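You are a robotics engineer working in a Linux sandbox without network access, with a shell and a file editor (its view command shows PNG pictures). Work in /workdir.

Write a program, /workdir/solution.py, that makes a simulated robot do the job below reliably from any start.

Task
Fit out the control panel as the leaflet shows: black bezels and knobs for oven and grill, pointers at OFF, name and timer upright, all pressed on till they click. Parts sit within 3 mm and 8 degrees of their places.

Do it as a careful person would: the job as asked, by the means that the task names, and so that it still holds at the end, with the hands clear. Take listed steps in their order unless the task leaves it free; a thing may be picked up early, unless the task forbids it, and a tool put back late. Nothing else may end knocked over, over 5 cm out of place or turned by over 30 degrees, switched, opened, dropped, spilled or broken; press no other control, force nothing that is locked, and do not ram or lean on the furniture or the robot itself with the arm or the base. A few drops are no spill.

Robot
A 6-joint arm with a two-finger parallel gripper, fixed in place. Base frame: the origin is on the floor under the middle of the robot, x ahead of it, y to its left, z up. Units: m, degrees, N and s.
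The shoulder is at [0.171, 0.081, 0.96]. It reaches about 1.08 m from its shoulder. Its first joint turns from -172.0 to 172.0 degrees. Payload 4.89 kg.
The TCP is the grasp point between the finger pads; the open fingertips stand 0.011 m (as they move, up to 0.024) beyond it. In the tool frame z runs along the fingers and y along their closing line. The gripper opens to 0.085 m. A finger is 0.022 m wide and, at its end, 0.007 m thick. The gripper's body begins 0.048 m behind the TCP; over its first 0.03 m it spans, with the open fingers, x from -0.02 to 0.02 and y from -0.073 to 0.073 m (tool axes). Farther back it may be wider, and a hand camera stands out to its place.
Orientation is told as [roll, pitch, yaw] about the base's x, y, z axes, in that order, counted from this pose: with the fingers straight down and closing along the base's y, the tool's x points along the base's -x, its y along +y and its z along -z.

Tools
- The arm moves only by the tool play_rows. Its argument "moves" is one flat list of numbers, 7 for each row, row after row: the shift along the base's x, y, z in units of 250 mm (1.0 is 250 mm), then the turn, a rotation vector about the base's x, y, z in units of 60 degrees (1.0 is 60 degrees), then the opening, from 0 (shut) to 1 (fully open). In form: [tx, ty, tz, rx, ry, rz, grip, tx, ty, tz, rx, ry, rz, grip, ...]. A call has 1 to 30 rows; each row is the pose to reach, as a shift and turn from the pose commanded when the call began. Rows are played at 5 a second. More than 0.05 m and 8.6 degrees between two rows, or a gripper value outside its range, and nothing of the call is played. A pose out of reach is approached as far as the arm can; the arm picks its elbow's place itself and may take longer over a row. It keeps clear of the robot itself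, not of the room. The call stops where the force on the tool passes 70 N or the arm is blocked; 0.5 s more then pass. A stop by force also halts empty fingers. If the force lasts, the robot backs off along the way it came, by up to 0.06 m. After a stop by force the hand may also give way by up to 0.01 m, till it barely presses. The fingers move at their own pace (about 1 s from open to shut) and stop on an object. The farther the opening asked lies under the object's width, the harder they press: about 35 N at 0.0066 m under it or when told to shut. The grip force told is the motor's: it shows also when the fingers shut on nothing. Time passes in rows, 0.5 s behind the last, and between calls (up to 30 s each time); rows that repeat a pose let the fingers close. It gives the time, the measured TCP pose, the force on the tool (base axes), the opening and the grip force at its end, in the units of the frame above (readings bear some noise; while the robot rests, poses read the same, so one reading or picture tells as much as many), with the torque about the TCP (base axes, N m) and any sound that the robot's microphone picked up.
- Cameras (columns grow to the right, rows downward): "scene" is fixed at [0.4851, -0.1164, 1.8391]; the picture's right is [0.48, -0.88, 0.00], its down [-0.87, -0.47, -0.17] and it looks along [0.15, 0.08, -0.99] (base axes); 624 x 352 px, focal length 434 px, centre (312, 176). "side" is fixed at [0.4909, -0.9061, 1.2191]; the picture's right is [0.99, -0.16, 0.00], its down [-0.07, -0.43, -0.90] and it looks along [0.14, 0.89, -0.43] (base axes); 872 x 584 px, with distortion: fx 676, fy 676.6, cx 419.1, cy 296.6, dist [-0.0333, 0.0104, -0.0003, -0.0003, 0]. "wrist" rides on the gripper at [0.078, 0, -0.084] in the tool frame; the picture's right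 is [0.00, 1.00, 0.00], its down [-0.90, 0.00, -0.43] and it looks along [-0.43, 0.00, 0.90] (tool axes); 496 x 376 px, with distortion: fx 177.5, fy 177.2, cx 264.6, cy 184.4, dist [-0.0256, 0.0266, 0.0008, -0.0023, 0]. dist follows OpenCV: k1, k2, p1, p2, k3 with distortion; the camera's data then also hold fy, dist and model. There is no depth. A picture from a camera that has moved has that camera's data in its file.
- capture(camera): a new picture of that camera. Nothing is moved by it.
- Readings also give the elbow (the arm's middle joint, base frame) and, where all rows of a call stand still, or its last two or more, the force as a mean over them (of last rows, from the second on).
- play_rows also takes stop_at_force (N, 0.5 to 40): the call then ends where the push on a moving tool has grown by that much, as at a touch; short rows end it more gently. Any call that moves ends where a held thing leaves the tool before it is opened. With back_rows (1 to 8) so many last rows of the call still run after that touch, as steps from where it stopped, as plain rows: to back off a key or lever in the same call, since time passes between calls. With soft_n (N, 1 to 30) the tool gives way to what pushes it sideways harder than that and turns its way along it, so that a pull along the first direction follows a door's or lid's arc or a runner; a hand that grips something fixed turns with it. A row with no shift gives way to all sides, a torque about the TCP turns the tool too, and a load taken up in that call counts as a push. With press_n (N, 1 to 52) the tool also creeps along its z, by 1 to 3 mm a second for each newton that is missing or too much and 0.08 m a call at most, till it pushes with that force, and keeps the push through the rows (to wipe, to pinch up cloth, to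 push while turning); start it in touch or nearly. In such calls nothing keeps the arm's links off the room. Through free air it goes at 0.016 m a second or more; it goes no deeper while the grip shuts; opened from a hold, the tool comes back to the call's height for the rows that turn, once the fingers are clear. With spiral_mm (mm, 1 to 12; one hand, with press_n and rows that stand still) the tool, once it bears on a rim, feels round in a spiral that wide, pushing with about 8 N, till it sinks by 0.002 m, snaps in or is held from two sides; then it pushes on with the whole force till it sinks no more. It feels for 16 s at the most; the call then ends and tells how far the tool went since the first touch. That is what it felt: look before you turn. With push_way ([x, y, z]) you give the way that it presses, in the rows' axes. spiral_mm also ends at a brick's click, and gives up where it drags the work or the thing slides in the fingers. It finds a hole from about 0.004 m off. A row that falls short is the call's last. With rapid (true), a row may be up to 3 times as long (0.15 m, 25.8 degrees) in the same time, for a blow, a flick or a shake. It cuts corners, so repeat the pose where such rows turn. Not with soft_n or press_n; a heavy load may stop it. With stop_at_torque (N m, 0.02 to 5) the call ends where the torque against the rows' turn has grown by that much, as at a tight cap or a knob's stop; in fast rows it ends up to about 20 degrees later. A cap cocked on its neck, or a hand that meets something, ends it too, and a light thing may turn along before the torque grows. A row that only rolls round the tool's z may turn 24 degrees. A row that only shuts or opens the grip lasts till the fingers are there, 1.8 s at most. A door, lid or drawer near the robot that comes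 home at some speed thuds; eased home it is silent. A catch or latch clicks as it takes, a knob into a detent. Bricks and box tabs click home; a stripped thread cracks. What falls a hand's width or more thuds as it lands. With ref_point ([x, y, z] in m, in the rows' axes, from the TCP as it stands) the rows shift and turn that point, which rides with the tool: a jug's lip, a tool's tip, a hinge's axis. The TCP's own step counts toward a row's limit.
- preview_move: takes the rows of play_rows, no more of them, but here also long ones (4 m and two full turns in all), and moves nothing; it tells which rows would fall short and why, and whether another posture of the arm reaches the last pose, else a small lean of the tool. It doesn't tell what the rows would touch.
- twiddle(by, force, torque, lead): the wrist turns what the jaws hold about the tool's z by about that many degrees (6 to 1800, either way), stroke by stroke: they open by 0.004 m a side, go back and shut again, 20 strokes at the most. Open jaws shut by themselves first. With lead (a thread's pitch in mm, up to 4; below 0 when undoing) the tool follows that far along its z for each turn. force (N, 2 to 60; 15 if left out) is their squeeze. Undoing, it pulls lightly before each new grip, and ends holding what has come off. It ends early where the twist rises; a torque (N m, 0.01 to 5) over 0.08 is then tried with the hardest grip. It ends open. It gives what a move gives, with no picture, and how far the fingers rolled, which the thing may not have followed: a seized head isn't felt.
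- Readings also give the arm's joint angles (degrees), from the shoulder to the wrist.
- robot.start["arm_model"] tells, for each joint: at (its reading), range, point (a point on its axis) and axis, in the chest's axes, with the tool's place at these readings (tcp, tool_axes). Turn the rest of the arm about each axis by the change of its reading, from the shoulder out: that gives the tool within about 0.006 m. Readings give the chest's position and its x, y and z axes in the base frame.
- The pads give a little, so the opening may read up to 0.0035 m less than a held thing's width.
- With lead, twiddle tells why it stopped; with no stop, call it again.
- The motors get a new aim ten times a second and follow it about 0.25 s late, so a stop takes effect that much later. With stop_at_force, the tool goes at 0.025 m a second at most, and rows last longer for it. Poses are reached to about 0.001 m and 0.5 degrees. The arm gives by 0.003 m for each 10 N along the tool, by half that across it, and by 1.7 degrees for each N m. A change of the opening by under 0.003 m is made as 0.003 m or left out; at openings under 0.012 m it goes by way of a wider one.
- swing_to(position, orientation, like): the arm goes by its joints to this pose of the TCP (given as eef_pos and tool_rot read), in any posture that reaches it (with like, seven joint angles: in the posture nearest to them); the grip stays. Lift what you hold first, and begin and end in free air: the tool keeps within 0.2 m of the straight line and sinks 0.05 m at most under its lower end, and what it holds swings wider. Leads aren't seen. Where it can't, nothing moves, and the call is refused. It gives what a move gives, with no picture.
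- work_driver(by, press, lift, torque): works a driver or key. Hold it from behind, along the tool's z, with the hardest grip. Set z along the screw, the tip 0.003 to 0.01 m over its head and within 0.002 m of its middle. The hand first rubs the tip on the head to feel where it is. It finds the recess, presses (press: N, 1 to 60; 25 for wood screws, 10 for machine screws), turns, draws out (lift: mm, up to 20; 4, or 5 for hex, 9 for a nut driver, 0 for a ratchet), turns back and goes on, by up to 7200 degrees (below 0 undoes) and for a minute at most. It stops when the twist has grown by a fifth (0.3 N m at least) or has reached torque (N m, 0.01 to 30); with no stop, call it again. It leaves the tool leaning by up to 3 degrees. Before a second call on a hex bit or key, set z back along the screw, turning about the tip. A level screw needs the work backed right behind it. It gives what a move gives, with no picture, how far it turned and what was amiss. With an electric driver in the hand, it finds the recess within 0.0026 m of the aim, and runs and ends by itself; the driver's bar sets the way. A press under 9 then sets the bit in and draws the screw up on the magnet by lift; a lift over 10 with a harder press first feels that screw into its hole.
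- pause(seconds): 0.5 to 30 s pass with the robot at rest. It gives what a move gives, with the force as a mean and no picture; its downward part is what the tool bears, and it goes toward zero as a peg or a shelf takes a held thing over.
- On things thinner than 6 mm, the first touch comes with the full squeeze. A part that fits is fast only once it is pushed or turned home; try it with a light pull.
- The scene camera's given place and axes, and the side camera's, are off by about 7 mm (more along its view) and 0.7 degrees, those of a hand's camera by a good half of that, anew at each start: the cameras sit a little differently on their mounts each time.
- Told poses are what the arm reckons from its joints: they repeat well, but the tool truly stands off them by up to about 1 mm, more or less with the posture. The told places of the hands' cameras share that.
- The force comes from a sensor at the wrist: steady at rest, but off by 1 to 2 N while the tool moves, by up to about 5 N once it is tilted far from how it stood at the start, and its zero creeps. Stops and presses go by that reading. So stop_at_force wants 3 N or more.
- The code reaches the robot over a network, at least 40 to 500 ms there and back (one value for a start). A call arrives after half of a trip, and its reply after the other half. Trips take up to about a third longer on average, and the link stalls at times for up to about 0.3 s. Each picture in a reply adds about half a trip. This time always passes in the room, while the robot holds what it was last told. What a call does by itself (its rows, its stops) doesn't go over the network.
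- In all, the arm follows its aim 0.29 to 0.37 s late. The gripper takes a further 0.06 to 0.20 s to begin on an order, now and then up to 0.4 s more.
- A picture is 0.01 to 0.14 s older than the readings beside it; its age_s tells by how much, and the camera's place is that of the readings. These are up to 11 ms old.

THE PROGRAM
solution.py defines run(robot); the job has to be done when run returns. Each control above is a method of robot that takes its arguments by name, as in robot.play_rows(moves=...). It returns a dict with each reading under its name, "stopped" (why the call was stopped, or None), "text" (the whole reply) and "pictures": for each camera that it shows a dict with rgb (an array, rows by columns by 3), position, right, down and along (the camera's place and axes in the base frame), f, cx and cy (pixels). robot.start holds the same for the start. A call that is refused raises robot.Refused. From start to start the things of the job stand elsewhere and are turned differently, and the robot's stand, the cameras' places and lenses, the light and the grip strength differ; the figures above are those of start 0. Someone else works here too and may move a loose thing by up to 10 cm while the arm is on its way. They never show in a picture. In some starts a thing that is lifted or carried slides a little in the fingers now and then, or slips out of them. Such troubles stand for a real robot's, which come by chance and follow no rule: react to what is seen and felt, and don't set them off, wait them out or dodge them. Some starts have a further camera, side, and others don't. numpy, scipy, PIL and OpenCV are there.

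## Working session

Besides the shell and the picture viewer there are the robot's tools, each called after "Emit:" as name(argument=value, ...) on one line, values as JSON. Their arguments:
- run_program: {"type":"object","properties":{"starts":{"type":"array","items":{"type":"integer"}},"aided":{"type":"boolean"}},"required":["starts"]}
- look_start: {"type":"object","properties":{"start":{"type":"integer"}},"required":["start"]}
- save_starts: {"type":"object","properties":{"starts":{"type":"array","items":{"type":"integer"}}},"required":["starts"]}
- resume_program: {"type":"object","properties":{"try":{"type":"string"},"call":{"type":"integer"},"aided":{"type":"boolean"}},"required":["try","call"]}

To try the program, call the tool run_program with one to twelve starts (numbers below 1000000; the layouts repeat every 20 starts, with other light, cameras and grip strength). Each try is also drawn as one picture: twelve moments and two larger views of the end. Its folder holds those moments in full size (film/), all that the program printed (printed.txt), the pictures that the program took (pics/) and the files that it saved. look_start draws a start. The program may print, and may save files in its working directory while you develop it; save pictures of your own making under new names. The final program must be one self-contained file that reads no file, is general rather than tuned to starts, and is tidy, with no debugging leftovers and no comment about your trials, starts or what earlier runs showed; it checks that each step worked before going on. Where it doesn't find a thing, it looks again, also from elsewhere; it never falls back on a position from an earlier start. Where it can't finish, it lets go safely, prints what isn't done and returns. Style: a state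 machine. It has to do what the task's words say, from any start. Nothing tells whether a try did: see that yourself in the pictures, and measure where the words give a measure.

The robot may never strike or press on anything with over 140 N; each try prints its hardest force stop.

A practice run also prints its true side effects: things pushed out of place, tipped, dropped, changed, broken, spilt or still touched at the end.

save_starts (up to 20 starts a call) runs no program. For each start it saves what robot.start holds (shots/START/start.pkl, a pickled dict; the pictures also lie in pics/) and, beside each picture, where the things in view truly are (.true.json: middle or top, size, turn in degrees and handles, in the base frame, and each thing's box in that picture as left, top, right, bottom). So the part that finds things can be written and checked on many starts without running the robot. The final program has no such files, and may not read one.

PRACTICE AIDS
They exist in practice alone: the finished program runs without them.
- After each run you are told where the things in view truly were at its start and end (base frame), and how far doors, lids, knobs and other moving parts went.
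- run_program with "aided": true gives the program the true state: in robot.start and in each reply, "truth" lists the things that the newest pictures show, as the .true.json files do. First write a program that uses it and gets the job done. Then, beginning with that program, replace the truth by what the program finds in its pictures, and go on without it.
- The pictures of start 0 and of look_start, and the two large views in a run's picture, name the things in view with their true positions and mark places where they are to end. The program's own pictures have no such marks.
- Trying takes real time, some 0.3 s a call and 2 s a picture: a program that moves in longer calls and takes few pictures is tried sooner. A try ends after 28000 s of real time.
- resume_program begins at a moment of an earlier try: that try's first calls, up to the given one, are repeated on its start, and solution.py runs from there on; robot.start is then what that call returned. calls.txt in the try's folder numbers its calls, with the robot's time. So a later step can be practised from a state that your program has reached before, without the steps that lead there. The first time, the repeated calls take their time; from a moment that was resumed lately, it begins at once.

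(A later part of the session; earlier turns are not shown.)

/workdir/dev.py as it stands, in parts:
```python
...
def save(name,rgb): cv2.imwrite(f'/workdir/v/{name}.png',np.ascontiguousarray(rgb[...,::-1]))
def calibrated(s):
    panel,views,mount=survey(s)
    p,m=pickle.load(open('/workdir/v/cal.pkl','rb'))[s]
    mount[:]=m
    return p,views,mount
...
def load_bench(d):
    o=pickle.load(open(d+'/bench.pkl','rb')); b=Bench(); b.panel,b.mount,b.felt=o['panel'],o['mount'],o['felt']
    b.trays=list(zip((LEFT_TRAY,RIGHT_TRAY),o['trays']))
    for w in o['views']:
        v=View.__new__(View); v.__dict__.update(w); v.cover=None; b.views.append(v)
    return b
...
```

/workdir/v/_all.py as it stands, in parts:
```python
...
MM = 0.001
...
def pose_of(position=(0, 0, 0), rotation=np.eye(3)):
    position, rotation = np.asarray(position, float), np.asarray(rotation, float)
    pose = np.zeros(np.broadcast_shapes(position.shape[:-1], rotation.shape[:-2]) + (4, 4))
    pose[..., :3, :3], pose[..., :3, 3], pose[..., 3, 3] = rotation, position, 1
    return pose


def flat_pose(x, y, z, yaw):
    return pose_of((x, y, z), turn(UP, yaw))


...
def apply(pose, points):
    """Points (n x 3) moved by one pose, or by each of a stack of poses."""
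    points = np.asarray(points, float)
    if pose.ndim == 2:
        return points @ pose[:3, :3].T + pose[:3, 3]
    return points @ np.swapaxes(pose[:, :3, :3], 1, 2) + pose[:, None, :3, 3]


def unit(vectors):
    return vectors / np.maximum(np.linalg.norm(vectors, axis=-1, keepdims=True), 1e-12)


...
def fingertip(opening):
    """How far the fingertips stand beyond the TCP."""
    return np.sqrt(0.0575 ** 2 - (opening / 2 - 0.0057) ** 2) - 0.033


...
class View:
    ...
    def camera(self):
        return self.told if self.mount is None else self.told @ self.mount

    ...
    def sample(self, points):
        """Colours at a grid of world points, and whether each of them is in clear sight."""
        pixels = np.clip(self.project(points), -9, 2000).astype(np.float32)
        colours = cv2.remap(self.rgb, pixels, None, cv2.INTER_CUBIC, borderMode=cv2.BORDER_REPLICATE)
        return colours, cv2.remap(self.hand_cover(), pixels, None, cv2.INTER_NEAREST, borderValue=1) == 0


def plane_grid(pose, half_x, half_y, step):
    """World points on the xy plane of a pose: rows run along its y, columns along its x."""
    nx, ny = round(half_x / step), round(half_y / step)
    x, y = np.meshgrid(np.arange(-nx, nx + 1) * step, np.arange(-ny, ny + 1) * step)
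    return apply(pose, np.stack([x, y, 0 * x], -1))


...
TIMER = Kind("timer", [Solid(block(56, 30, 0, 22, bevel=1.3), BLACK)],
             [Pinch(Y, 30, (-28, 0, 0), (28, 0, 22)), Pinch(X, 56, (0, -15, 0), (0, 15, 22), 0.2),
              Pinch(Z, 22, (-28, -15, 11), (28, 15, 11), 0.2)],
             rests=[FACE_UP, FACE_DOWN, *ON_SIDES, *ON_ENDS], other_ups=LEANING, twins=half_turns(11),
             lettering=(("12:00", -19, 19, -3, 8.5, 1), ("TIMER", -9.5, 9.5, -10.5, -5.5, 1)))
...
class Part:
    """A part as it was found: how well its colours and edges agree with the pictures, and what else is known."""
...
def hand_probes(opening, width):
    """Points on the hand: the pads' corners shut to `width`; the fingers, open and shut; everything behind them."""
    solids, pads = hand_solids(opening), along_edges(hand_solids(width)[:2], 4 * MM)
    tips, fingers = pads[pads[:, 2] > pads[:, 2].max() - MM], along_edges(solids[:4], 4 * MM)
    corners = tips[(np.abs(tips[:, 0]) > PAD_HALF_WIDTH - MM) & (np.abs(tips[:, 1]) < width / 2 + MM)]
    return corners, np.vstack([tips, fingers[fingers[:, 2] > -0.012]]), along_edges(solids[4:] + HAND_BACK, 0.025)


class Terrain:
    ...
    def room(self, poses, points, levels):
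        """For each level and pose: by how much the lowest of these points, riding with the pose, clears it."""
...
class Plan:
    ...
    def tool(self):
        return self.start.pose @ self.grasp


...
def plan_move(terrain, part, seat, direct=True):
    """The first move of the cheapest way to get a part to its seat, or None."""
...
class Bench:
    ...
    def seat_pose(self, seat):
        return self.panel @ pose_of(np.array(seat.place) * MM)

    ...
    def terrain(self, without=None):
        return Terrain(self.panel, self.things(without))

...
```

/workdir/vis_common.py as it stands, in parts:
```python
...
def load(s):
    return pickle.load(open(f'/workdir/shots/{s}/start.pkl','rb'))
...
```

View /workdir/v/a.png

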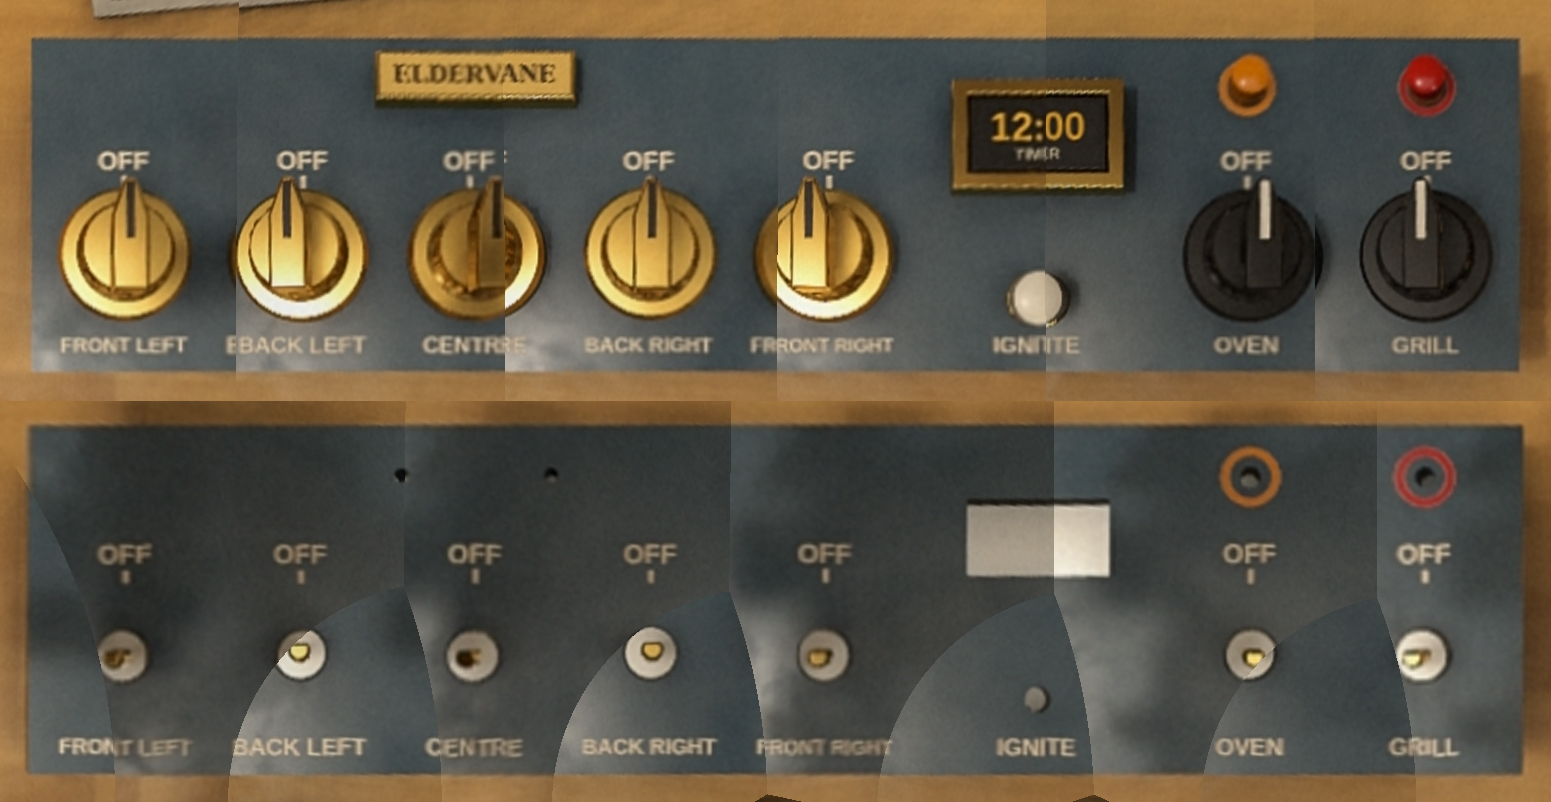

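```bash
cd /workdir; export OMP_NUM_THREADS=1 OPENBLAS_NUM_THREADS=1; cat > t21.py <<'EOF'
from dev import *
spots=[(105,-39,0,12),(190,50,0,16),(260,50,0,16),(-150,50,0,12),(-90,50,0,12),(105,26,0,32),(-260,-22,8,16),(-50,-22,8,16),(190,-22,8,16),(20,-22,22,12)]
acc=[0]*len(spots); n=[0]*len(spots)
for s in range(20):
    p,views,m=calibrated(s)
    for i,(u,v,z,r) in enumerate(spots):
        c=p@pose_of(np.array((u,v,z))*MM); g=plane_grid(c,r*MM,r*MM,r*MM/160)
        for w in views[1:]:
            d=w.camera[:3,3]-c[:3,3]
            if unit(d)[2]>0.93 and np.linalg.norm(d)<0.25:
                col,seen=w.sample(g)
                if seen.all(): acc[i]=acc[i]+col.astype(float); n[i]+=1
ims=[]
for (u,v,z,r),a,k in zip(spots,acc,n):
    im=(a/k); im=np.clip(im*230/im.max(),0,255).astype(np.uint8)[::-1].copy()
    for t in range(-r,r+1):
        y=int(round(160+t*160/r)); L=10 if t%5==0 else 4
        cv2.line(im,(160-L,y),(160+L,y),(0,255,255),1); cv2.line(im,(y,160-L),(y,160+L),(0,255,255),1)
    cv2.putText(im,f'{u},{v},{z} n{k}',(2,14),0,0.5,(255,255,255)); ims.append(im)
save('a',np.vstack([np.hstack(ims[:5]),np.hstack(ims[5:])]))
EOF
python3 t21.py
```

```text
(no output)
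```

View /workdir/v/a.png

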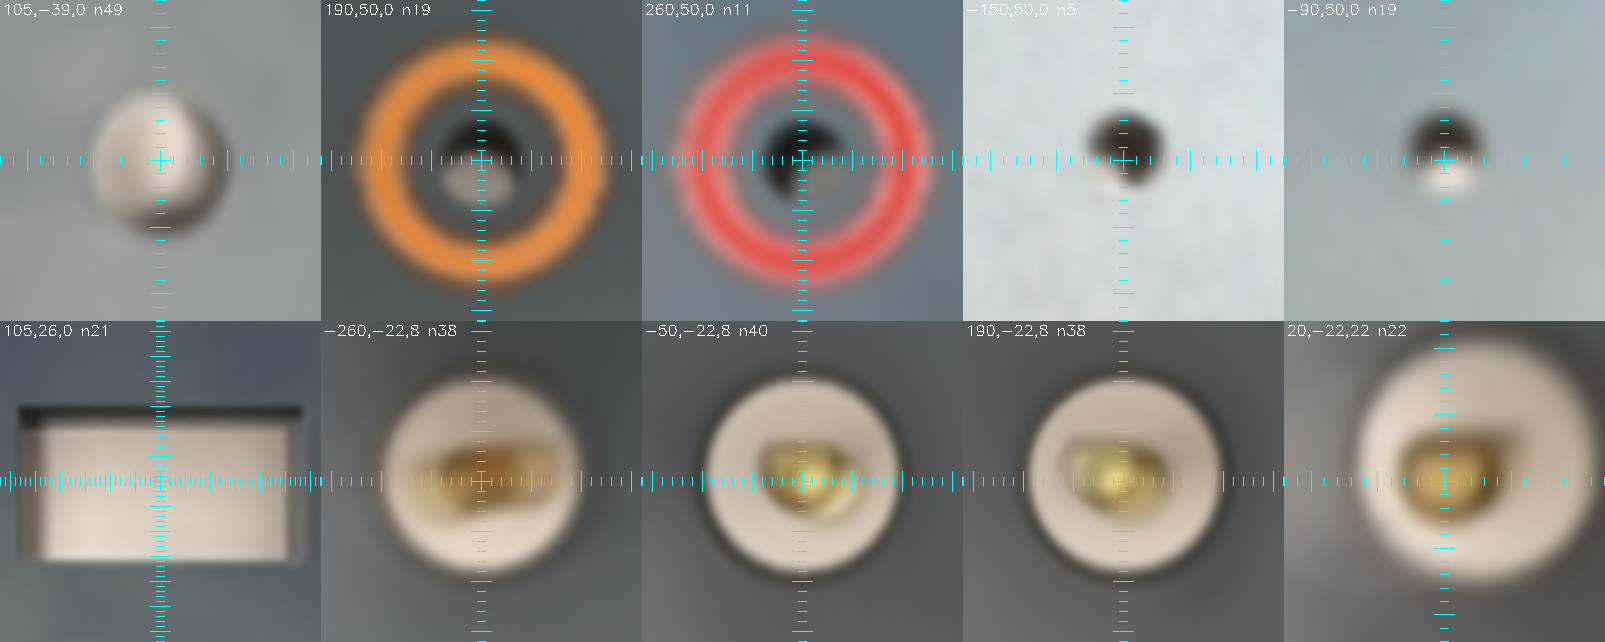

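```bash
cd /workdir; awk '/^498s/,/^557s/' runs/009_start44/log.txt | cut -c1-200; export OMP_NUM_THREADS=1; python3 - <<'EOF'
import cv2,glob,numpy as np
d='runs/009_start44/'
def st(rows):
    w=max(r.shape[1] for r in rows); return np.vstack([np.pad(r,((0,2),(0,w-r.shape[1]),(0,0))) for r in rows])
def hs(c):
    h=max(r.shape[0] for r in c); return np.hstack([np.pad(r,((0,h-r.shape[0]),(0,4),(0,0))) for r in c])
L=lambda n,s=1.0: cv2.resize(cv2.imread(glob.glob(d+f'd{n:03d}*')[0]),None,fx=s,fy=s,interpolation=cv2.INTER_AREA)
cv2.imwrite('v/a.png',st([L(5,1.6),hs([L(2,.8),L(7,.8),L(9,.8)]),hs([L(11,.7),L(4,.5),L(13,.5)]),hs([L(15,.5),L(19,.5),L(29,.5)]),hs([L(31,.55),L(36,.55),L(40,.55)])]))
EOF
```

```text
498s cpu152 CARRY red lamp at 260 mm along the panel
    call 4 {'stop_at_force': 15} err (-0.10 0.00 -0.40) 0.10 F (-0.60 0.70 0.30) w 15.5 
    call 15  err (-0.08 -0.44 0.60) 0.42 F (-0.10 0.00 0.70) w 15.5 
    hand red lamp shift (-0.60 -0.00 -1.1) turn (0.00 2.8 0.00) 0.51 0.37 d007_hand_red_lamp.png
504s cpu152 SET_DOWN red lamp at 260 mm along the panel
    call 6 {'stop_at_force': 4} err (-0.28 -0.24 1.9) 0.23 F (-0.40 0.00 0.80) w 15.5 stopped in row 6: the force on the tool changed by as much as was asked; the commanded pose now lies on the row's 
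    call 1  err (0.00 0.00 0.00) 0.14 F (-0.30 -0.50 0.70) w 27.7 
    call 1  err (0.45 0.10 0.20) 0.00 F (-0.60 -0.30 0.40) w 27.7 
508s cpu152 CHOOSE red lamp at 260 mm along the panel
508s cpu154 LOOK red lamp at 260 mm along the panel
    call 24  err (-0.08 0.51 -0.43) 0.30 F (-0.80 -0.10 0.60) w 27.7 
    call 5  err (0.22 -0.39 -0.03) 0.44 F (-0.40 0.40 0.70) w 27.7 
    call 9  err (-0.58 0.37 0.60) 0.43 F (-1.0 -2.2 -1.3) w 27.7 
    still brass bezel 0.81 0.56 1.3
    still red lamp 0.57 0.40 1.7
    part red lamp (657.0 403.1 747.9) tilt 90.0 yaw -178.4 0.57 0.38 True True d008_look_red_lamp.png
521s cpu158 GRASP red lamp at 260 mm along the panel pinch0 cost3.6 lean52>38 open28 rise0.0
    call 1  err (0.35 -0.27 -0.90) 0.27 F (-0.50 -2.4 -1.0) w 27.7 
    call 8 {'stop_at_force': 7} err (0.75 -0.17 0.50) 0.15 F (-0.60 -2.0 -0.80) w 27.7 
    call 1  err (0.00 -0.10 -0.10) 0.00 F (-0.50 -2.1 -0.90) w 14.8 
530s cpu158 CARRY red lamp at 260 mm along the panel
    call 4 {'stop_at_force': 15} err (-0.20 -0.20 -0.30) 0.00 F (-0.10 -2.5 -1.9) w 14.8 
    call 23  err (-0.13 0.67 0.13) 0.36 F (-0.70 -2.4 2.0) w 14.8 
    hand red lamp shift (-3.9 -0.00 5.8) turn (0.00 2.5 0.00) 0.03 0.60 d009_hand_red_lamp.png
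    local panel 3 (-0.42 -0.65 0.00) -0.01
537s cpu159 INSERT red lamp at 260 mm along the panel
    call 7 {'stop_at_force': 5} err (0.07 0.17 4.2) 0.33 F (-0.70 -1.8 1.6) w 14.8 stopped in row 7: the force on the tool changed by as much as was asked; the commanded pose now lies on the row's lin
    call 6 {'press_n': 10, 'spiral_mm': 5} err (-2.8 0.30 -0.40) 1.2 F (-0.30 -1.3 1.8) w 14.8 stopped in row 6: it sank and bears again, or is held from two sides; the commanded pose is now the measu
    time_s: 546.8 | eef_pos: [0.8615, -0.2846, 0.8034] | tool_rot: [1.1, -38.3, -29.7] | force: [-0.3, -1.3, 1.8] | mean force: [-0.34, -1.46, 8.99] | ft_torque: [0.39, 0.08, 0.19] | gripper_width: 0.
    inserted (-2.7 0.47 3.8)
    call 1  err (0.00 0.10 0.00) 0.10 F (-0.40 -2.3 1.3) w 27.7 
    call 1  err (0.12 -0.60 -0.20) 0.00 F (-0.90 -2.6 1.2) w 27.7 
549s cpu159 PRESS red lamp at 260 mm along the panel
    call 8  err (-0.23 0.38 -0.12) 0.28 F (-0.40 -0.10 0.50) w 0.00 
    call 8 {'stop_at_force': 4} err (-0.03 -0.72 3.9) 0.39 F (-0.40 0.10 0.80) w 0.00 stopped in row 8: the force on the tool changed by as much as was asked; the commanded pose now lies on the row's 
    call 6 {'press_n': 30} err (0.40 0.00 -1.6) 0.37 F (-6.3 0.80 29.7) w 0.00  heard: snap
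    pressed 30 (0.37 -0.72 -1.7) 1
    call 1  err (-0.40 0.20 -17.0) 0.44 F (-1.0 0.10 -0.10) w 0.00 
557s cpu159 CHOOSE red lamp at 260 mm along the panel
```

View /workdir/v/a.png

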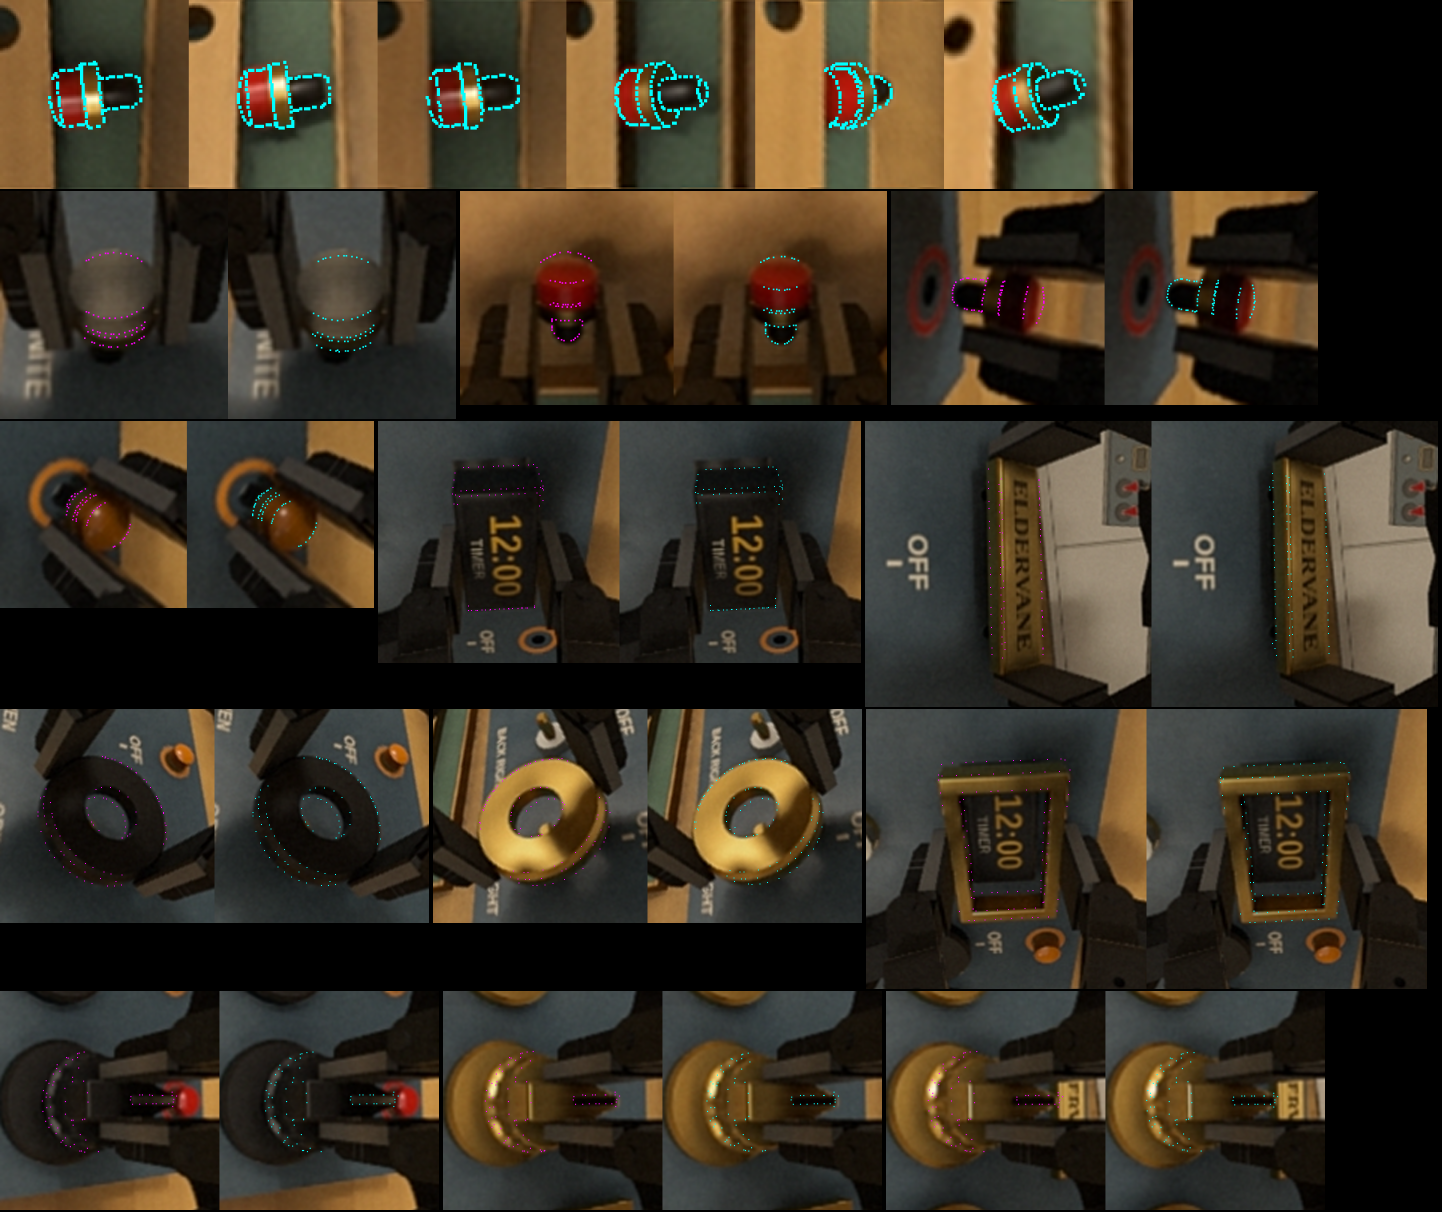

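```bash
cd /workdir; grep -A2 ' INSERT ' runs/009_start44/log.txt | grep -v '^--' | sed -E "s/\{'stop_at_force': 5\}//; s/\{'press_n.*5\}/SP/; s/stopped in row [0-9]+: the force on.*//; s/; the commanded.*//; s/ mm along the panel//" | cut -c1-170; python3 -c "
import json
for t in json.load(open('shots/0/pics/000_scene.true.json'))['things']: print(t)" | cut -c1-200
```

```text
118s cpu43 INSERT button at 105
    call 8  err (0.24 -0.07 9.8) 0.23 F (-0.70 -0.20 1.1) w 21.6 
    call 6 SP err (-2.4 0.00 -8.0) 0.14 F (-0.80 0.10 2.8) w 21.6 stopped in row 6: it sank and bears again, or is held from two sides
157s cpu48 INSERT timer at 105
    call 8  err (-1.0 0.19 9.6) 0.30 F (-1.9 0.30 -0.70) w 29.9 
    call 6 SP err (0.00 -0.20 -7.6) 0.22 F (-0.70 -0.80 1.3) w 29.9 stopped in row 6: it sank and bears again, or is held from two sides
537s cpu159 INSERT red lamp at 260
    call 7  err (0.07 0.17 4.2) 0.33 F (-0.70 -1.8 1.6) w 14.8 
    call 6 SP err (-2.8 0.30 -0.40) 1.2 F (-0.30 -1.3 1.8) w 14.8 stopped in row 6: it sank and bears again, or is held from two sides
581s cpu167 INSERT orange lamp at 190
    call 7  err (-0.06 0.01 2.5) 0.21 F (-0.80 0.60 1.5) w 15.5 
    call 6 SP err (-1.0 0.50 -0.10) 0.94 F (1.3 0.40 1.4) w 15.5 stopped in row 6: it sank and bears again, or is held from two sides
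621s cpu172 INSERT name plate at -120
    call 7  err (0.42 -0.11 2.3) 0.20 F (-0.20 0.10 1.7) w 79.9 
    call 6 SP err (0.60 0.60 0.20) 0.61 F (-0.10 0.10 1.1) w 79.9 stopped in row 6: it sank and bears again, or is held from two sides
662s cpu179 INSERT black bezel at 260
    call 12  err (-0.89 0.19 3.8) 0.16 F (-1.0 -0.20 0.60) w 53.6 
    call 6 SP err (-1.2 -0.20 -3.8) 0.51 F (0.40 0.40 1.2) w 53.6 stopped in row 6: it sank and bears again, or is held from two sides
708s cpu186 INSERT black bezel at 190
    call 12  err (-0.44 0.34 3.7) 0.25 F (-1.4 -0.10 0.10) w 52.6 
    call 6 SP err (-1.4 0.00 -3.3) 0.51 F (0.40 -0.90 1.0) w 52.6 stopped in row 6: it sank and bears again, or is held from two sides
752s cpu194 INSERT brass bezel at 20
    call 12  err (-0.62 0.06 3.7) 0.34 F (-0.40 0.50 0.50) w 53.6 
    call 6 SP err (-1.3 0.00 -3.9) 0.93 F (-0.10 0.30 1.0) w 53.6 stopped in row 6: it sank and bears again, or is held from two sides
800s cpu203 INSERT brass bezel at -50
    call 12  err (-0.16 0.23 4.1) 0.44 F (-0.60 -0.20 0.50) w 53.6 
    call 6 SP err (-0.20 0.10 -3.8) 1.1 F (-10.1 6.1 8.3) w 53.6 
861s cpu212 INSERT brass bezel at -120
    call 12  err (-0.81 -0.05 0.10) 0.26 F (-2.4 1.6 0.50) w 53.3 
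    inserted (-0.81 -0.05 0.10)
903s cpu220 INSERT brass bezel at -190
    call 12  err (-0.00 1.1 3.8) 0.22 F (-1.3 -0.10 1.1) w 52.9 
    call 6 SP err (-1.9 0.90 -2.0) 1.3 F (9.4 2.5 7.0) w 52.6 
962s cpu227 INSERT brass bezel at -260
    call 12  err (-0.06 -0.16 4.3) 0.23 F (-0.10 -0.60 1.3) w 51.8 
    call 6 SP err (-3.7 0.00 0.50) 0.80 F (0.30 0.30 0.70) w 51.8 stopped in row 6: it sank and bears again, or is held from two sides
1007s cpu233 INSERT timer frame at 105
    call 6  err (-0.54 0.29 1.5) 0.33 F (-4.4 0.30 3.0) w 42.8 
    inserted (-0.54 0.29 1.5)
1038s cpu236 INSERT black knob at 260
    call 6  err (-0.09 -0.45 12.1) 0.32 F (0.00 -0.40 0.90) w 13.0 
    call 6 SP err (-2.2 0.70 -10.5) 0.61 F (0.60 0.30 1.1) w 13.0 stopped in row 6: it sank and bears again, or is held from two sides
1078s cpu240 INSERT black knob at 190
    call 7  err (-0.90 -0.23 9.1) 0.52 F (-2.7 3.2 0.20) w 13.0 
    call 6 SP err (-1.6 2.5 -6.6) 4.0 F (0.00 0.00 1.5) w 13.0 stopped in row 6: it sank and bears again, or is held from two sides
1157s cpu254 INSERT brass knob at 20
    call 6  err (-0.86 0.12 5.3) 0.34 F (-0.40 0.00 -0.60) w 13.0 
    call 6 SP err (-0.80 -0.30 -3.5) 0.95 F (-0.20 0.80 1.3) w 13.0 stopped in row 6: it sank and bears again, or is held from two sides
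1196s cpu258 INSERT brass knob at -50
    call 7  err (-0.27 -0.56 11.9) 0.23 F (-0.90 0.10 -0.10) w 13.0 
    call 6 SP err (-2.2 1.4 -10.1) 1.1 F (-0.20 -1.2 1.1) w 13.0 stopped in row 6: it sank and bears again, or is held from two sides
1233s cpu260 INSERT brass knob at -120
    call 6  err (0.19 0.17 14.0) 0.26 F (-0.10 0.30 0.40) w 13.0 
    call 6 SP err (-1.8 -0.40 -10.1) 0.98 F (-0.40 1.2 1.6) w 13.0 stopped in row 6: it sank and bears again, or is held from two sides
1273s cpu266 INSERT brass knob at -190
    call 7  err (-0.42 0.18 9.5) 0.20 F (-0.60 0.00 -0.60) w 13.0 
    call 6 SP err (-0.70 -0.30 -7.7) 1.1 F (-0.40 0.40 0.90) w 13.0 stopped in row 6: it sank and bears again, or is held from two sides
1310s cpu270 INSERT brass knob at -260
    call 6  err (-0.46 0.28 10.4) 0.30 F (-2.6 -0.70 -0.20) w 13.0 
    call 6 SP err (-1.6 -0.60 -8.7) 1.1 F (0.20 0.10 2.4) w 13.0 stopped in row 6: it sank and bears again, or is held from two sides
{'name': 'blue control panel', 'centre': [0.789, -0.048, 0.77], 'size': [0.598, 0.14, 0.06], 'yaw': -89.0, 'tilt': 0, 'foot_top_z': [0.74, 0.8], 'box': [227, 44, 466, 199]}
{'name': 'brass bezel', 'centre': [0.537, 0.37, 0.754], 'size': [0.054, 0.054, 0.009], 'yaw': 6.0, 'tilt': 22, 'foot_top_z': [0.739, 0.769], 'box': [143, 120, 163, 141]}
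{'name': 'brass bezel', 'centre': [0.525, 0.244, 0.756], 'size': [0.054, 0.054, 0.009], 'yaw': 147.0, 'tilt': 0, 'foot_top_z': [0.752, 0.761], 'box': [182, 147, 204, 168]}
{'name': 'brass bezel', 'centre': [0.585, 0.067, 0.756], 'size': [0.054, 0.054, 0.009], 'yaw': 33.0, 'tilt': 0, 'foot_top_z': [0.752, 0.761], 'box': [255, 159, 277, 181]}
{'name': 'brass bezel', 'centre': [0.546, -0.013, 0.756], 'size': [0.054, 0.054, 0.009], 'yaw': -90.0, 'tilt': 0, 'foot_top_z': [0.752, 0.761], 'box': [275, 187, 297, 209]}
{'name': 'brass bezel', 'centre': [0.669, 0.356, 0.753], 'size': [0.054, 0.054, 0.009], 'yaw': 22.0, 'tilt': 21, 'foot_top_z': [0.739, 0.768], 'box': [174, 80, 196, 98]}
{'name': 'black bezel', 'centre': [0.51, 0.157, 0.756], 'size': [0.054, 0.054, 0.009], 'yaw': 122.0, 'tilt': 0, 'foot_top_z': [0.752, 0.761], 'box': [209, 168, 231, 190]}
{'name': 'black bezel', 'centre': [0.624, 0.239, 0.756], 'size': [0.054, 0.054, 0.009], 'yaw': -90.0, 'tilt': 0, 'foot_top_z': [0.752, 0.761], 'box': [204, 114, 225, 135]}
{'name': 'timer module', 'centre': [0.694, -0.289, 0.755], 'size': [0.056, 0.03, 0.022], 'yaw': 86.0, 'tilt': 90, 'foot_top_z': [0.74, 0.77], 'box': [400, 189, 426, 209]}
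{'name': 'brass pointer knob', 'centre': [0.567, -0.105, 0.766], 'size': [0.039, 0.04, 0.028], 'yaw': 36.0, 'tilt': 0, 'foot_top_z': [0.752, 0.78], 'box': [315, 201, 332, 217]}
{'name': 'brass pointer knob', 'centre': [0.547, -0.295, 0.766], 'size': [0.039, 0.04, 0.028], 'yaw': -125.0, 'tilt': 0, 'foot_top_z': [0.752, 0.78], 'box': [380, 245, 397, 262]}
{'name': 'brass pointer knob', 'centre': [0.547, -0.378, 0.766], 'size': [0.039, 0.04, 0.028], 'yaw': -30.0, 'tilt': 0, 'foot_top_z': [0.752, 0.78], 'box': [410, 262, 427, 278]}
{'name': 'brass pointer knob', 'centre': [0.641, -0.135, 0.766], 'size': [0.039, 0.04, 0.028], 'yaw': 36.0, 'tilt': 0, 'foot_top_z': [0.752, 0.78], 'box': [340, 180, 356, 196]}
{'name': 'brass pointer knob', 'centre': [0.649, -0.197, 0.766], 'size': [0.039, 0.04, 0.028], 'yaw': -91.0, 'tilt': 0, 'foot_top_z': [0.752, 0.78], 'box': [363, 189, 379, 206]}
{'name': 'black pointer knob', 'centre': [0.547, -0.21, 0.766], 'size': [0.039, 0.04, 0.028], 'yaw': -55.0, 'tilt': 0, 'foot_top_z': [0.752, 0.78], 'box': [349, 228, 365, 245]}
{'name': 'black pointer knob', 'centre': [0.534, -0.438, 0.766], 'size': [0.039, 0.04, 0.028], 'yaw': -176.0, 'tilt': 0, 'foot_top_z': [0.752, 0.78], 'box': [430, 278, 449, 295]}
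```

```bash
cd /workdir; awk '/^144s/,/^175s/' runs/009_start44/log.txt | cut -c1-250; grep -A3 ' PRESS ' runs/009_start44/log.txt | grep -E "PRESS|stop_at_force|press_n" | sed -E "s/stopped in row [0-9]+: the force on.*//" | cut -c1-130 | paste - - - | sed -E 's/ mm along the panel//; s/ +/ /g' | cut -c1-220; head -c 1500 runs/009_start44/calls.txt
```

```text
144s cpu47 GRASP timer at 105 mm along the panel pinch0 cost0.8 lean0>0 open42 rise0.0
    call 1  err (-0.17 -0.05 0.11) 0.21 F (-0.70 0.00 0.60) w 42.1 
    call 9 {'stop_at_force': 7} err (1.3 -0.05 -0.09) 0.21 F (-0.80 0.60 0.70) w 42.1 
    call 1  err (0.00 0.00 0.20) 0.00 F (-0.40 0.60 0.90) w 29.9 
153s cpu48 CARRY timer at 105 mm along the panel
    call 4 {'stop_at_force': 15} err (-0.50 0.00 0.10) 0.00 F (0.00 -0.10 0.30) w 29.9 
    call 8  err (-0.04 0.39 -0.18) 0.33 F (-0.40 0.40 0.30) w 29.9 
    hand timer shift (-2.2 0.00 2.9) turn (-0.00 -2.9 -0.00) 0.23 0.48 d004_hand_timer.png
    local panel 2 (-0.20 -0.51 0.00) -0.05
157s cpu48 INSERT timer at 105 mm along the panel
    call 8 {'stop_at_force': 5} err (-1.0 0.19 9.6) 0.30 F (-1.9 0.30 -0.70) w 29.9 stopped in row 6: the force on the tool changed by as much as was asked; the commanded pose now lies on the row's line, as far along as the tool got
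    call 6 {'press_n': 10, 'spiral_mm': 5} err (0.00 -0.20 -7.6) 0.22 F (-0.70 -0.80 1.3) w 29.9 stopped in row 6: it sank and bears again, or is held from two sides; the commanded pose is now the measured one
    time_s: 161.7 | eef_pos: [0.8521, -0.1391, 0.8011] | tool_rot: [0.0, 0.1, -88.8] | force: [-0.7, -0.8, 1.3] | mean force: [-3.4, 0.29, 6.11] | ft_torque: [0.09, -0.01, 0.0] | gripper_width: 0.0299 | finger_force: 30.2 | joint angles: [-19.6, 53.2
    inserted (-1.0 -0.01 2.0)
    call 1  err (0.00 0.00 0.00) 0.00 F (-0.10 -0.40 0.70) w 42.1 
    call 1  err (-0.20 0.20 -0.10) 0.00 F (-0.70 -0.40 0.50) w 42.1 
164s cpu48 PRESS timer at 105 mm along the panel
    call 13  err (0.56 -0.16 0.08) 0.16 F (-0.50 -0.40 0.90) w 0.00 
    call 8 {'stop_at_force': 4} err (-0.74 0.04 3.1) 0.23 F (-0.70 -0.10 1.8) w 0.00 stopped in row 8: the force on the tool changed by as much as was asked; the commanded pose now lies on the row's line, as far along as the tool got
    call 6 {'press_n': 30} err (0.50 -0.10 -0.10) 0.14 F (-8.9 2.9 30.9) w 0.00 
    pressed 30 (-0.24 -0.06 -1.0) 0
    call 6 {'press_n': 45} err (0.00 0.10 -0.10) 0.10 F (-12.7 3.8 44.0) w 0.00 
    pressed 45 (-0.24 0.04 -1.1) 0
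    call 1  err (0.30 -0.40 -23.8) 0.46 F (-0.20 -0.30 -0.20) w 0.00 
175s cpu48 SEARCH timer at 105 mm along the panel
127s cpu43 PRESS button at 105	 call 7 {'stop_at_force': 4} err (0.34 -0.32 4.5) 0.10 F (-0.80 0.20 1.8) w 0.00 	 call 6 {'press_n': 30} err (0.00 0.10 -1.4) 0.14 F (-8.0 2.7 30.9) w 0.00 heard: snap
164s cpu48 PRESS timer at 105	 call 8 {'stop_at_force': 4} err (-0.74 0.04 3.1) 0.23 F (-0.70 -0.10 1.8) w 0.00 	 call 6 {'press_n': 30} err (0.50 -0.10 -0.10) 0.14 F (-8.9 2.9 30.9) w 0.00 
549s cpu159 PRESS red lamp at 260	 call 8 {'stop_at_force': 4} err (-0.03 -0.72 3.9) 0.39 F (-0.40 0.10 0.80) w 0.00 	 call 6 {'press_n': 30} err (0.40 0.00 -1.6) 0.37 F (-6.3 0.80 29.7) w 0.00 heard: snap
592s cpu167 PRESS orange lamp at 190	 call 8 {'stop_at_force': 4} err (-0.15 -0.30 3.9) 0.27 F (-0.10 -0.30 2.7) w 0.00 	 call 6 {'press_n': 30} err (0.30 -0.10 -1.4) 0.33 F (-8.4 3.4 31.2) w 0.00 heard: snap
632s cpu172 PRESS name plate at -120	 call 8 {'stop_at_force': 4} err (0.56 0.09 4.5) 0.23 F (0.00 0.50 2.2) w 0.00 	 call 6 {'press_n': 30} err (-0.20 -0.30 -1.2) 0.17 F (-8.1 0.40 29.1) w 0.00 heard: snap
675s cpu179 PRESS black bezel at 260	 call 7 {'stop_at_force': 4} err (0.15 -0.05 3.4) 0.25 F (-0.20 -0.50 1.5) w 29.5 	 call 6 {'press_n': 30} err (0.10 -0.20 -0.10) 0.28 F (-7.5 3.2 31.7) w 29.5 
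720s cpu186 PRESS black bezel at 190	 call 7 {'stop_at_force': 4} err (0.13 -0.23 3.1) 0.10 F (-0.60 1.0 1.7) w 30.2 	 call 6 {'press_n': 30} err (0.10 0.60 0.60) 0.14 F (-5.2 4.1 30.5) w 28.4 
764s cpu194 PRESS brass bezel at 20	 call 8 {'stop_at_force': 4} err (-0.31 -0.08 3.4) 0.20 F (0.60 0.20 1.4) w 29.5 	 call 6 {'press_n': 30} err (0.00 -0.20 -0.70) 0.00 F (-7.2 0.40 28.9) w 34.6 
825s cpu203 PRESS brass bezel at -50	 call 8 {'stop_at_force': 4} err (0.07 0.54 3.3) 0.20 F (0.00 0.40 1.3) w 29.9 	 call 6 {'press_n': 30} err (0.10 -0.30 -0.10) 0.14 F (-8.3 0.50 30.6) w 29.5 
867s cpu212 PRESS brass bezel at -120	 call 8 {'stop_at_force': 4} err (0.24 -0.24 3.1) 0.14 F (0.10 0.40 1.7) w 30.2 	 call 6 {'press_n': 30} err (0.20 1.5 0.50) 0.55 F (-5.1 3.1 28.3) w 26.3 
927s cpu220 PRESS brass bezel at -190	 call 7 {'stop_at_force': 4} err (-0.19 -0.22 3.4) 0.07 F (0.60 0.30 1.9) w 30.2 	 call 6 {'press_n': 30} err (0.00 0.60 0.10) 0.17 F (-7.6 -0.60 30.3) w 28.1 
974s cpu227 PRESS brass bezel at -260	 call 8 {'stop_at_force': 4} err (-0.11 -0.40 3.3) 0.29 F (0.10 0.10 2.1) w 30.2 	 call 6 {'press_n': 30} err (0.20 0.20 0.20) 0.20 F (-8.5 0.40 29.8) w 27.4 
1012s cpu233 PRESS timer frame at 105	 call 7 {'stop_at_force': 4} err (-0.73 -0.03 5.1) 0.16 F (0.20 0.50 1.5) w 58.0 	 call 6 {'press_n': 30} err (-0.10 0.10 -1.7) 0.30 F (-8.7 1.7 30.7) w 57.2 heard: snap
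1050s cpu236 PRESS black knob at 260	 call 8 {'stop_at_force': 4} err (-0.25 -0.25 4.8) 0.46 F (-0.40 -0.50 0.90) w 0.00 	 call 6 {'press_n': 30} err (0.30 0.20 -1.2) 0.14 F (-6.9 3.8 30.0) w 0.00 heard: snap
1097s cpu240 PRESS black knob at 190	 call 8 {'stop_at_force': 4} err (0.13 -0.23 5.1) 0.19 F (-0.10 0.20 1.3) w 0.00 	 call 6 {'press_n': 30} err (0.30 -0.20 -1.5) 0.22 F (-6.1 3.1 29.4) w 0.00 heard: snap
1168s cpu254 PRESS brass knob at 20	 call 8 {'stop_at_force': 4} err (-0.11 0.02 4.9) 0.23 F (-0.40 0.10 1.3) w 0.00 	 call 6 {'press_n': 30} err (0.10 -0.10 -1.3) 0.22 F (-7.6 1.4 30.7) w 0.00 heard: snap
1207s cpu258 PRESS brass knob at -50	 call 8 {'stop_at_force': 4} err (0.07 0.24 4.9) 0.16 F (0.20 -0.20 1.7) w 0.00 	 call 6 {'press_n': 30} err (0.30 0.10 -1.3) 0.10 F (-8.0 1.2 30.7) w 0.00 heard: snap
1245s cpu260 PRESS brass knob at -120	 call 8 {'stop_at_force': 4} err (0.04 -0.54 4.9) 0.49 F (0.10 -0.60 2.6) w 0.00 	 call 6 {'press_n': 30} err (0.40 0.30 -1.3) 0.10 F (-7.4 0.60 29.5) w 0.00 heard: snap
1284s cpu266 PRESS brass knob at -190	 call 8 {'stop_at_force': 4} err (0.11 0.58 4.9) 0.46 F (0.20 0.00 0.90) w 0.00 	 call 6 {'press_n': 30} err (-0.10 0.00 -1.2) 0.14 F (-8.2 2.0 30.1) w 0.00 heard: snap
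1322s cpu270 PRESS brass knob at -260	 call 8 {'stop_at_force': 4} err (0.09 0.30 4.8) 0.36 F (-0.40 -0.60 1.3) w 0.00 	 call 6 {'press_n': 30} err (0.30 0.20 -1.2) 0.22 F (-7.9 -2.0 30.4) w 0.00 heard: snap
1 1.9 s play_rows
2 2.0 s capture
3 5.8 s play_rows
4 5.9 s capture
5 8.4 s play_rows
6 8.5 s capture
7 10.2 s play_rows
8 10.3 s capture
9 11.9 s play_rows
10 12.0 s capture
11 14.5 s play_rows
12 14.6 s capture
13 17.3 s play_rows
14 17.4 s capture
15 19.0 s play_rows
16 19.1 s capture
17 20.8 s play_rows
18 20.9 s capture
19 22.5 s play_rows
20 22.6 s capture
21 24.3 s play_rows
22 24.4 s capture
23 26.0 s play_rows
24 26.1 s capture
25 27.7 s play_rows
26 27.8 s capture
27 29.4 s play_rows
28 29.6 s capture
29 31.2 s play_rows
30 31.3 s capture
31 33.0 s play_rows
32 33.1 s capture
33 38.7 s play_rows
34 38.9 s capture
35 40.5 s play_rows
36 40.6 s capture
37 42.2 s play_rows
38 42.4 s capture
39 44.0 s play_rows
40 44.1 s capture
41 45.9 s play_rows
42 46.1 s capture
43 47.7 s play_rows
44 47.8 s capture
45 49.4 s play_rows
46 49.6 s capture
47 51.3 s play_rows
48 51.5 s capture
49 53.1 s play_rows
50 53.2 s capture
51 55.0 s play_rows
52 55.1 s capture
53 57.3 s play_rows
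54 57.4 s capture
55 59.1 s play_rows
56 59.2 s capture
57 60.8 s play_rows
58 60.9 s capture
59 62.5 s play_rows
60 62.6 s capture
61 64.4 s play_rows
62 64.5 s capture
63 97.1 s play_rows
64 97.4 s capture
65 99.2 s play_rows
66 99.4 s capture
67 101.0 s play_rows
68 101.2 s capture
69 109.4 s play_rows
70 111.9 s play_rows
71 113.3 s play_rows
72 115.0 s play_rows
73 118.0 s play_rows
74 118.1 s capture
75 120.3 s play_rows
76 125.0 s play_rows
77 126.3 s play_rows
78 127.3 s play_rows
79 130.7 s pl
```

```bash
cd /workdir; export OMP_NUM_THREADS=1 OPENBLAS_NUM_THREADS=1; cat > t22.py <<'EOF'
from dev import *
b=load_bench('runs/009_start44')
q=Part(TIMER,flat_pose(0.6742,-0.2832,0.752,-89.9)); b.loose=[q]
t=b.terrain(q); pl=plan_move(t,q,b.seat_pose(b.seats[1]))
print(pl.tool[:3,3],(pl.goal.pose@pl.grasp)[:3,3],pl.goal.pose[:3,3],pl.cost,fingertip(0.03))
g=pl.goal.pose@pl.grasp
print(t.room(g[None],hand_probes(0.03,0.03)[0],[0]), apply(g,hand_probes(0.03,0.03)[0]))
print(t.heights.max(), np.unique(t.heights.round(4))[:20])
EOF
python3 t22.py; ls runs/009_start44/pics | head -5;  python3 - <<'EOF'
import json,glob
for f in sorted(glob.glob('/workdir/runs/009_start44/pics/*.json'))[34:42]:
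    print(f[-20:],json.load(open(f)).get('position'))
EOF
```

```text
[ 0.6742     -0.2832      0.78499293] [ 0.85312647 -0.13917396  0.79899293] [ 0.85312647 -0.13917396  0.766     ] 0.7735803885393825 0.023742929074907652
[[0.00217551]] [[ 0.83839375 -0.15052944  0.77525293]
 [ 0.86838517 -0.1498122   0.77525293]
 [ 0.83786777 -0.12853573  0.77525293]
 [ 0.8678592  -0.12781849  0.77525293]]
1.0346283316612244 [0.74   0.7415 0.7437 0.7458 0.7459 0.7467 0.7468 0.747  0.7478 0.7479
 0.7501 0.7522 0.7543 0.7565 0.7569 0.7586 0.759  0.7591 0.7607 0.7629]
000_scene.json
000_scene.png
000_side.json
000_side.png
000_wrist.json
/pics/076_wrist.json [0.7467, 0.1047, 0.9154]
/pics/078_wrist.json [0.6675, 0.2214, 0.8948]
/pics/080_wrist.json [0.6425, 0.1191, 0.9099]
/pics/088_wrist.json [0.7912, -0.2188, 0.9026]
/pics/101_wrist.json [0.6047, -0.2847, 0.8965]
/pics/103_wrist.json [0.7437, -0.2844, 0.8933]
/pics/105_wrist.json [0.674, -0.2075, 0.9102]
/pics/113_wrist.json [0.8508, -0.0625, 0.9027]
```

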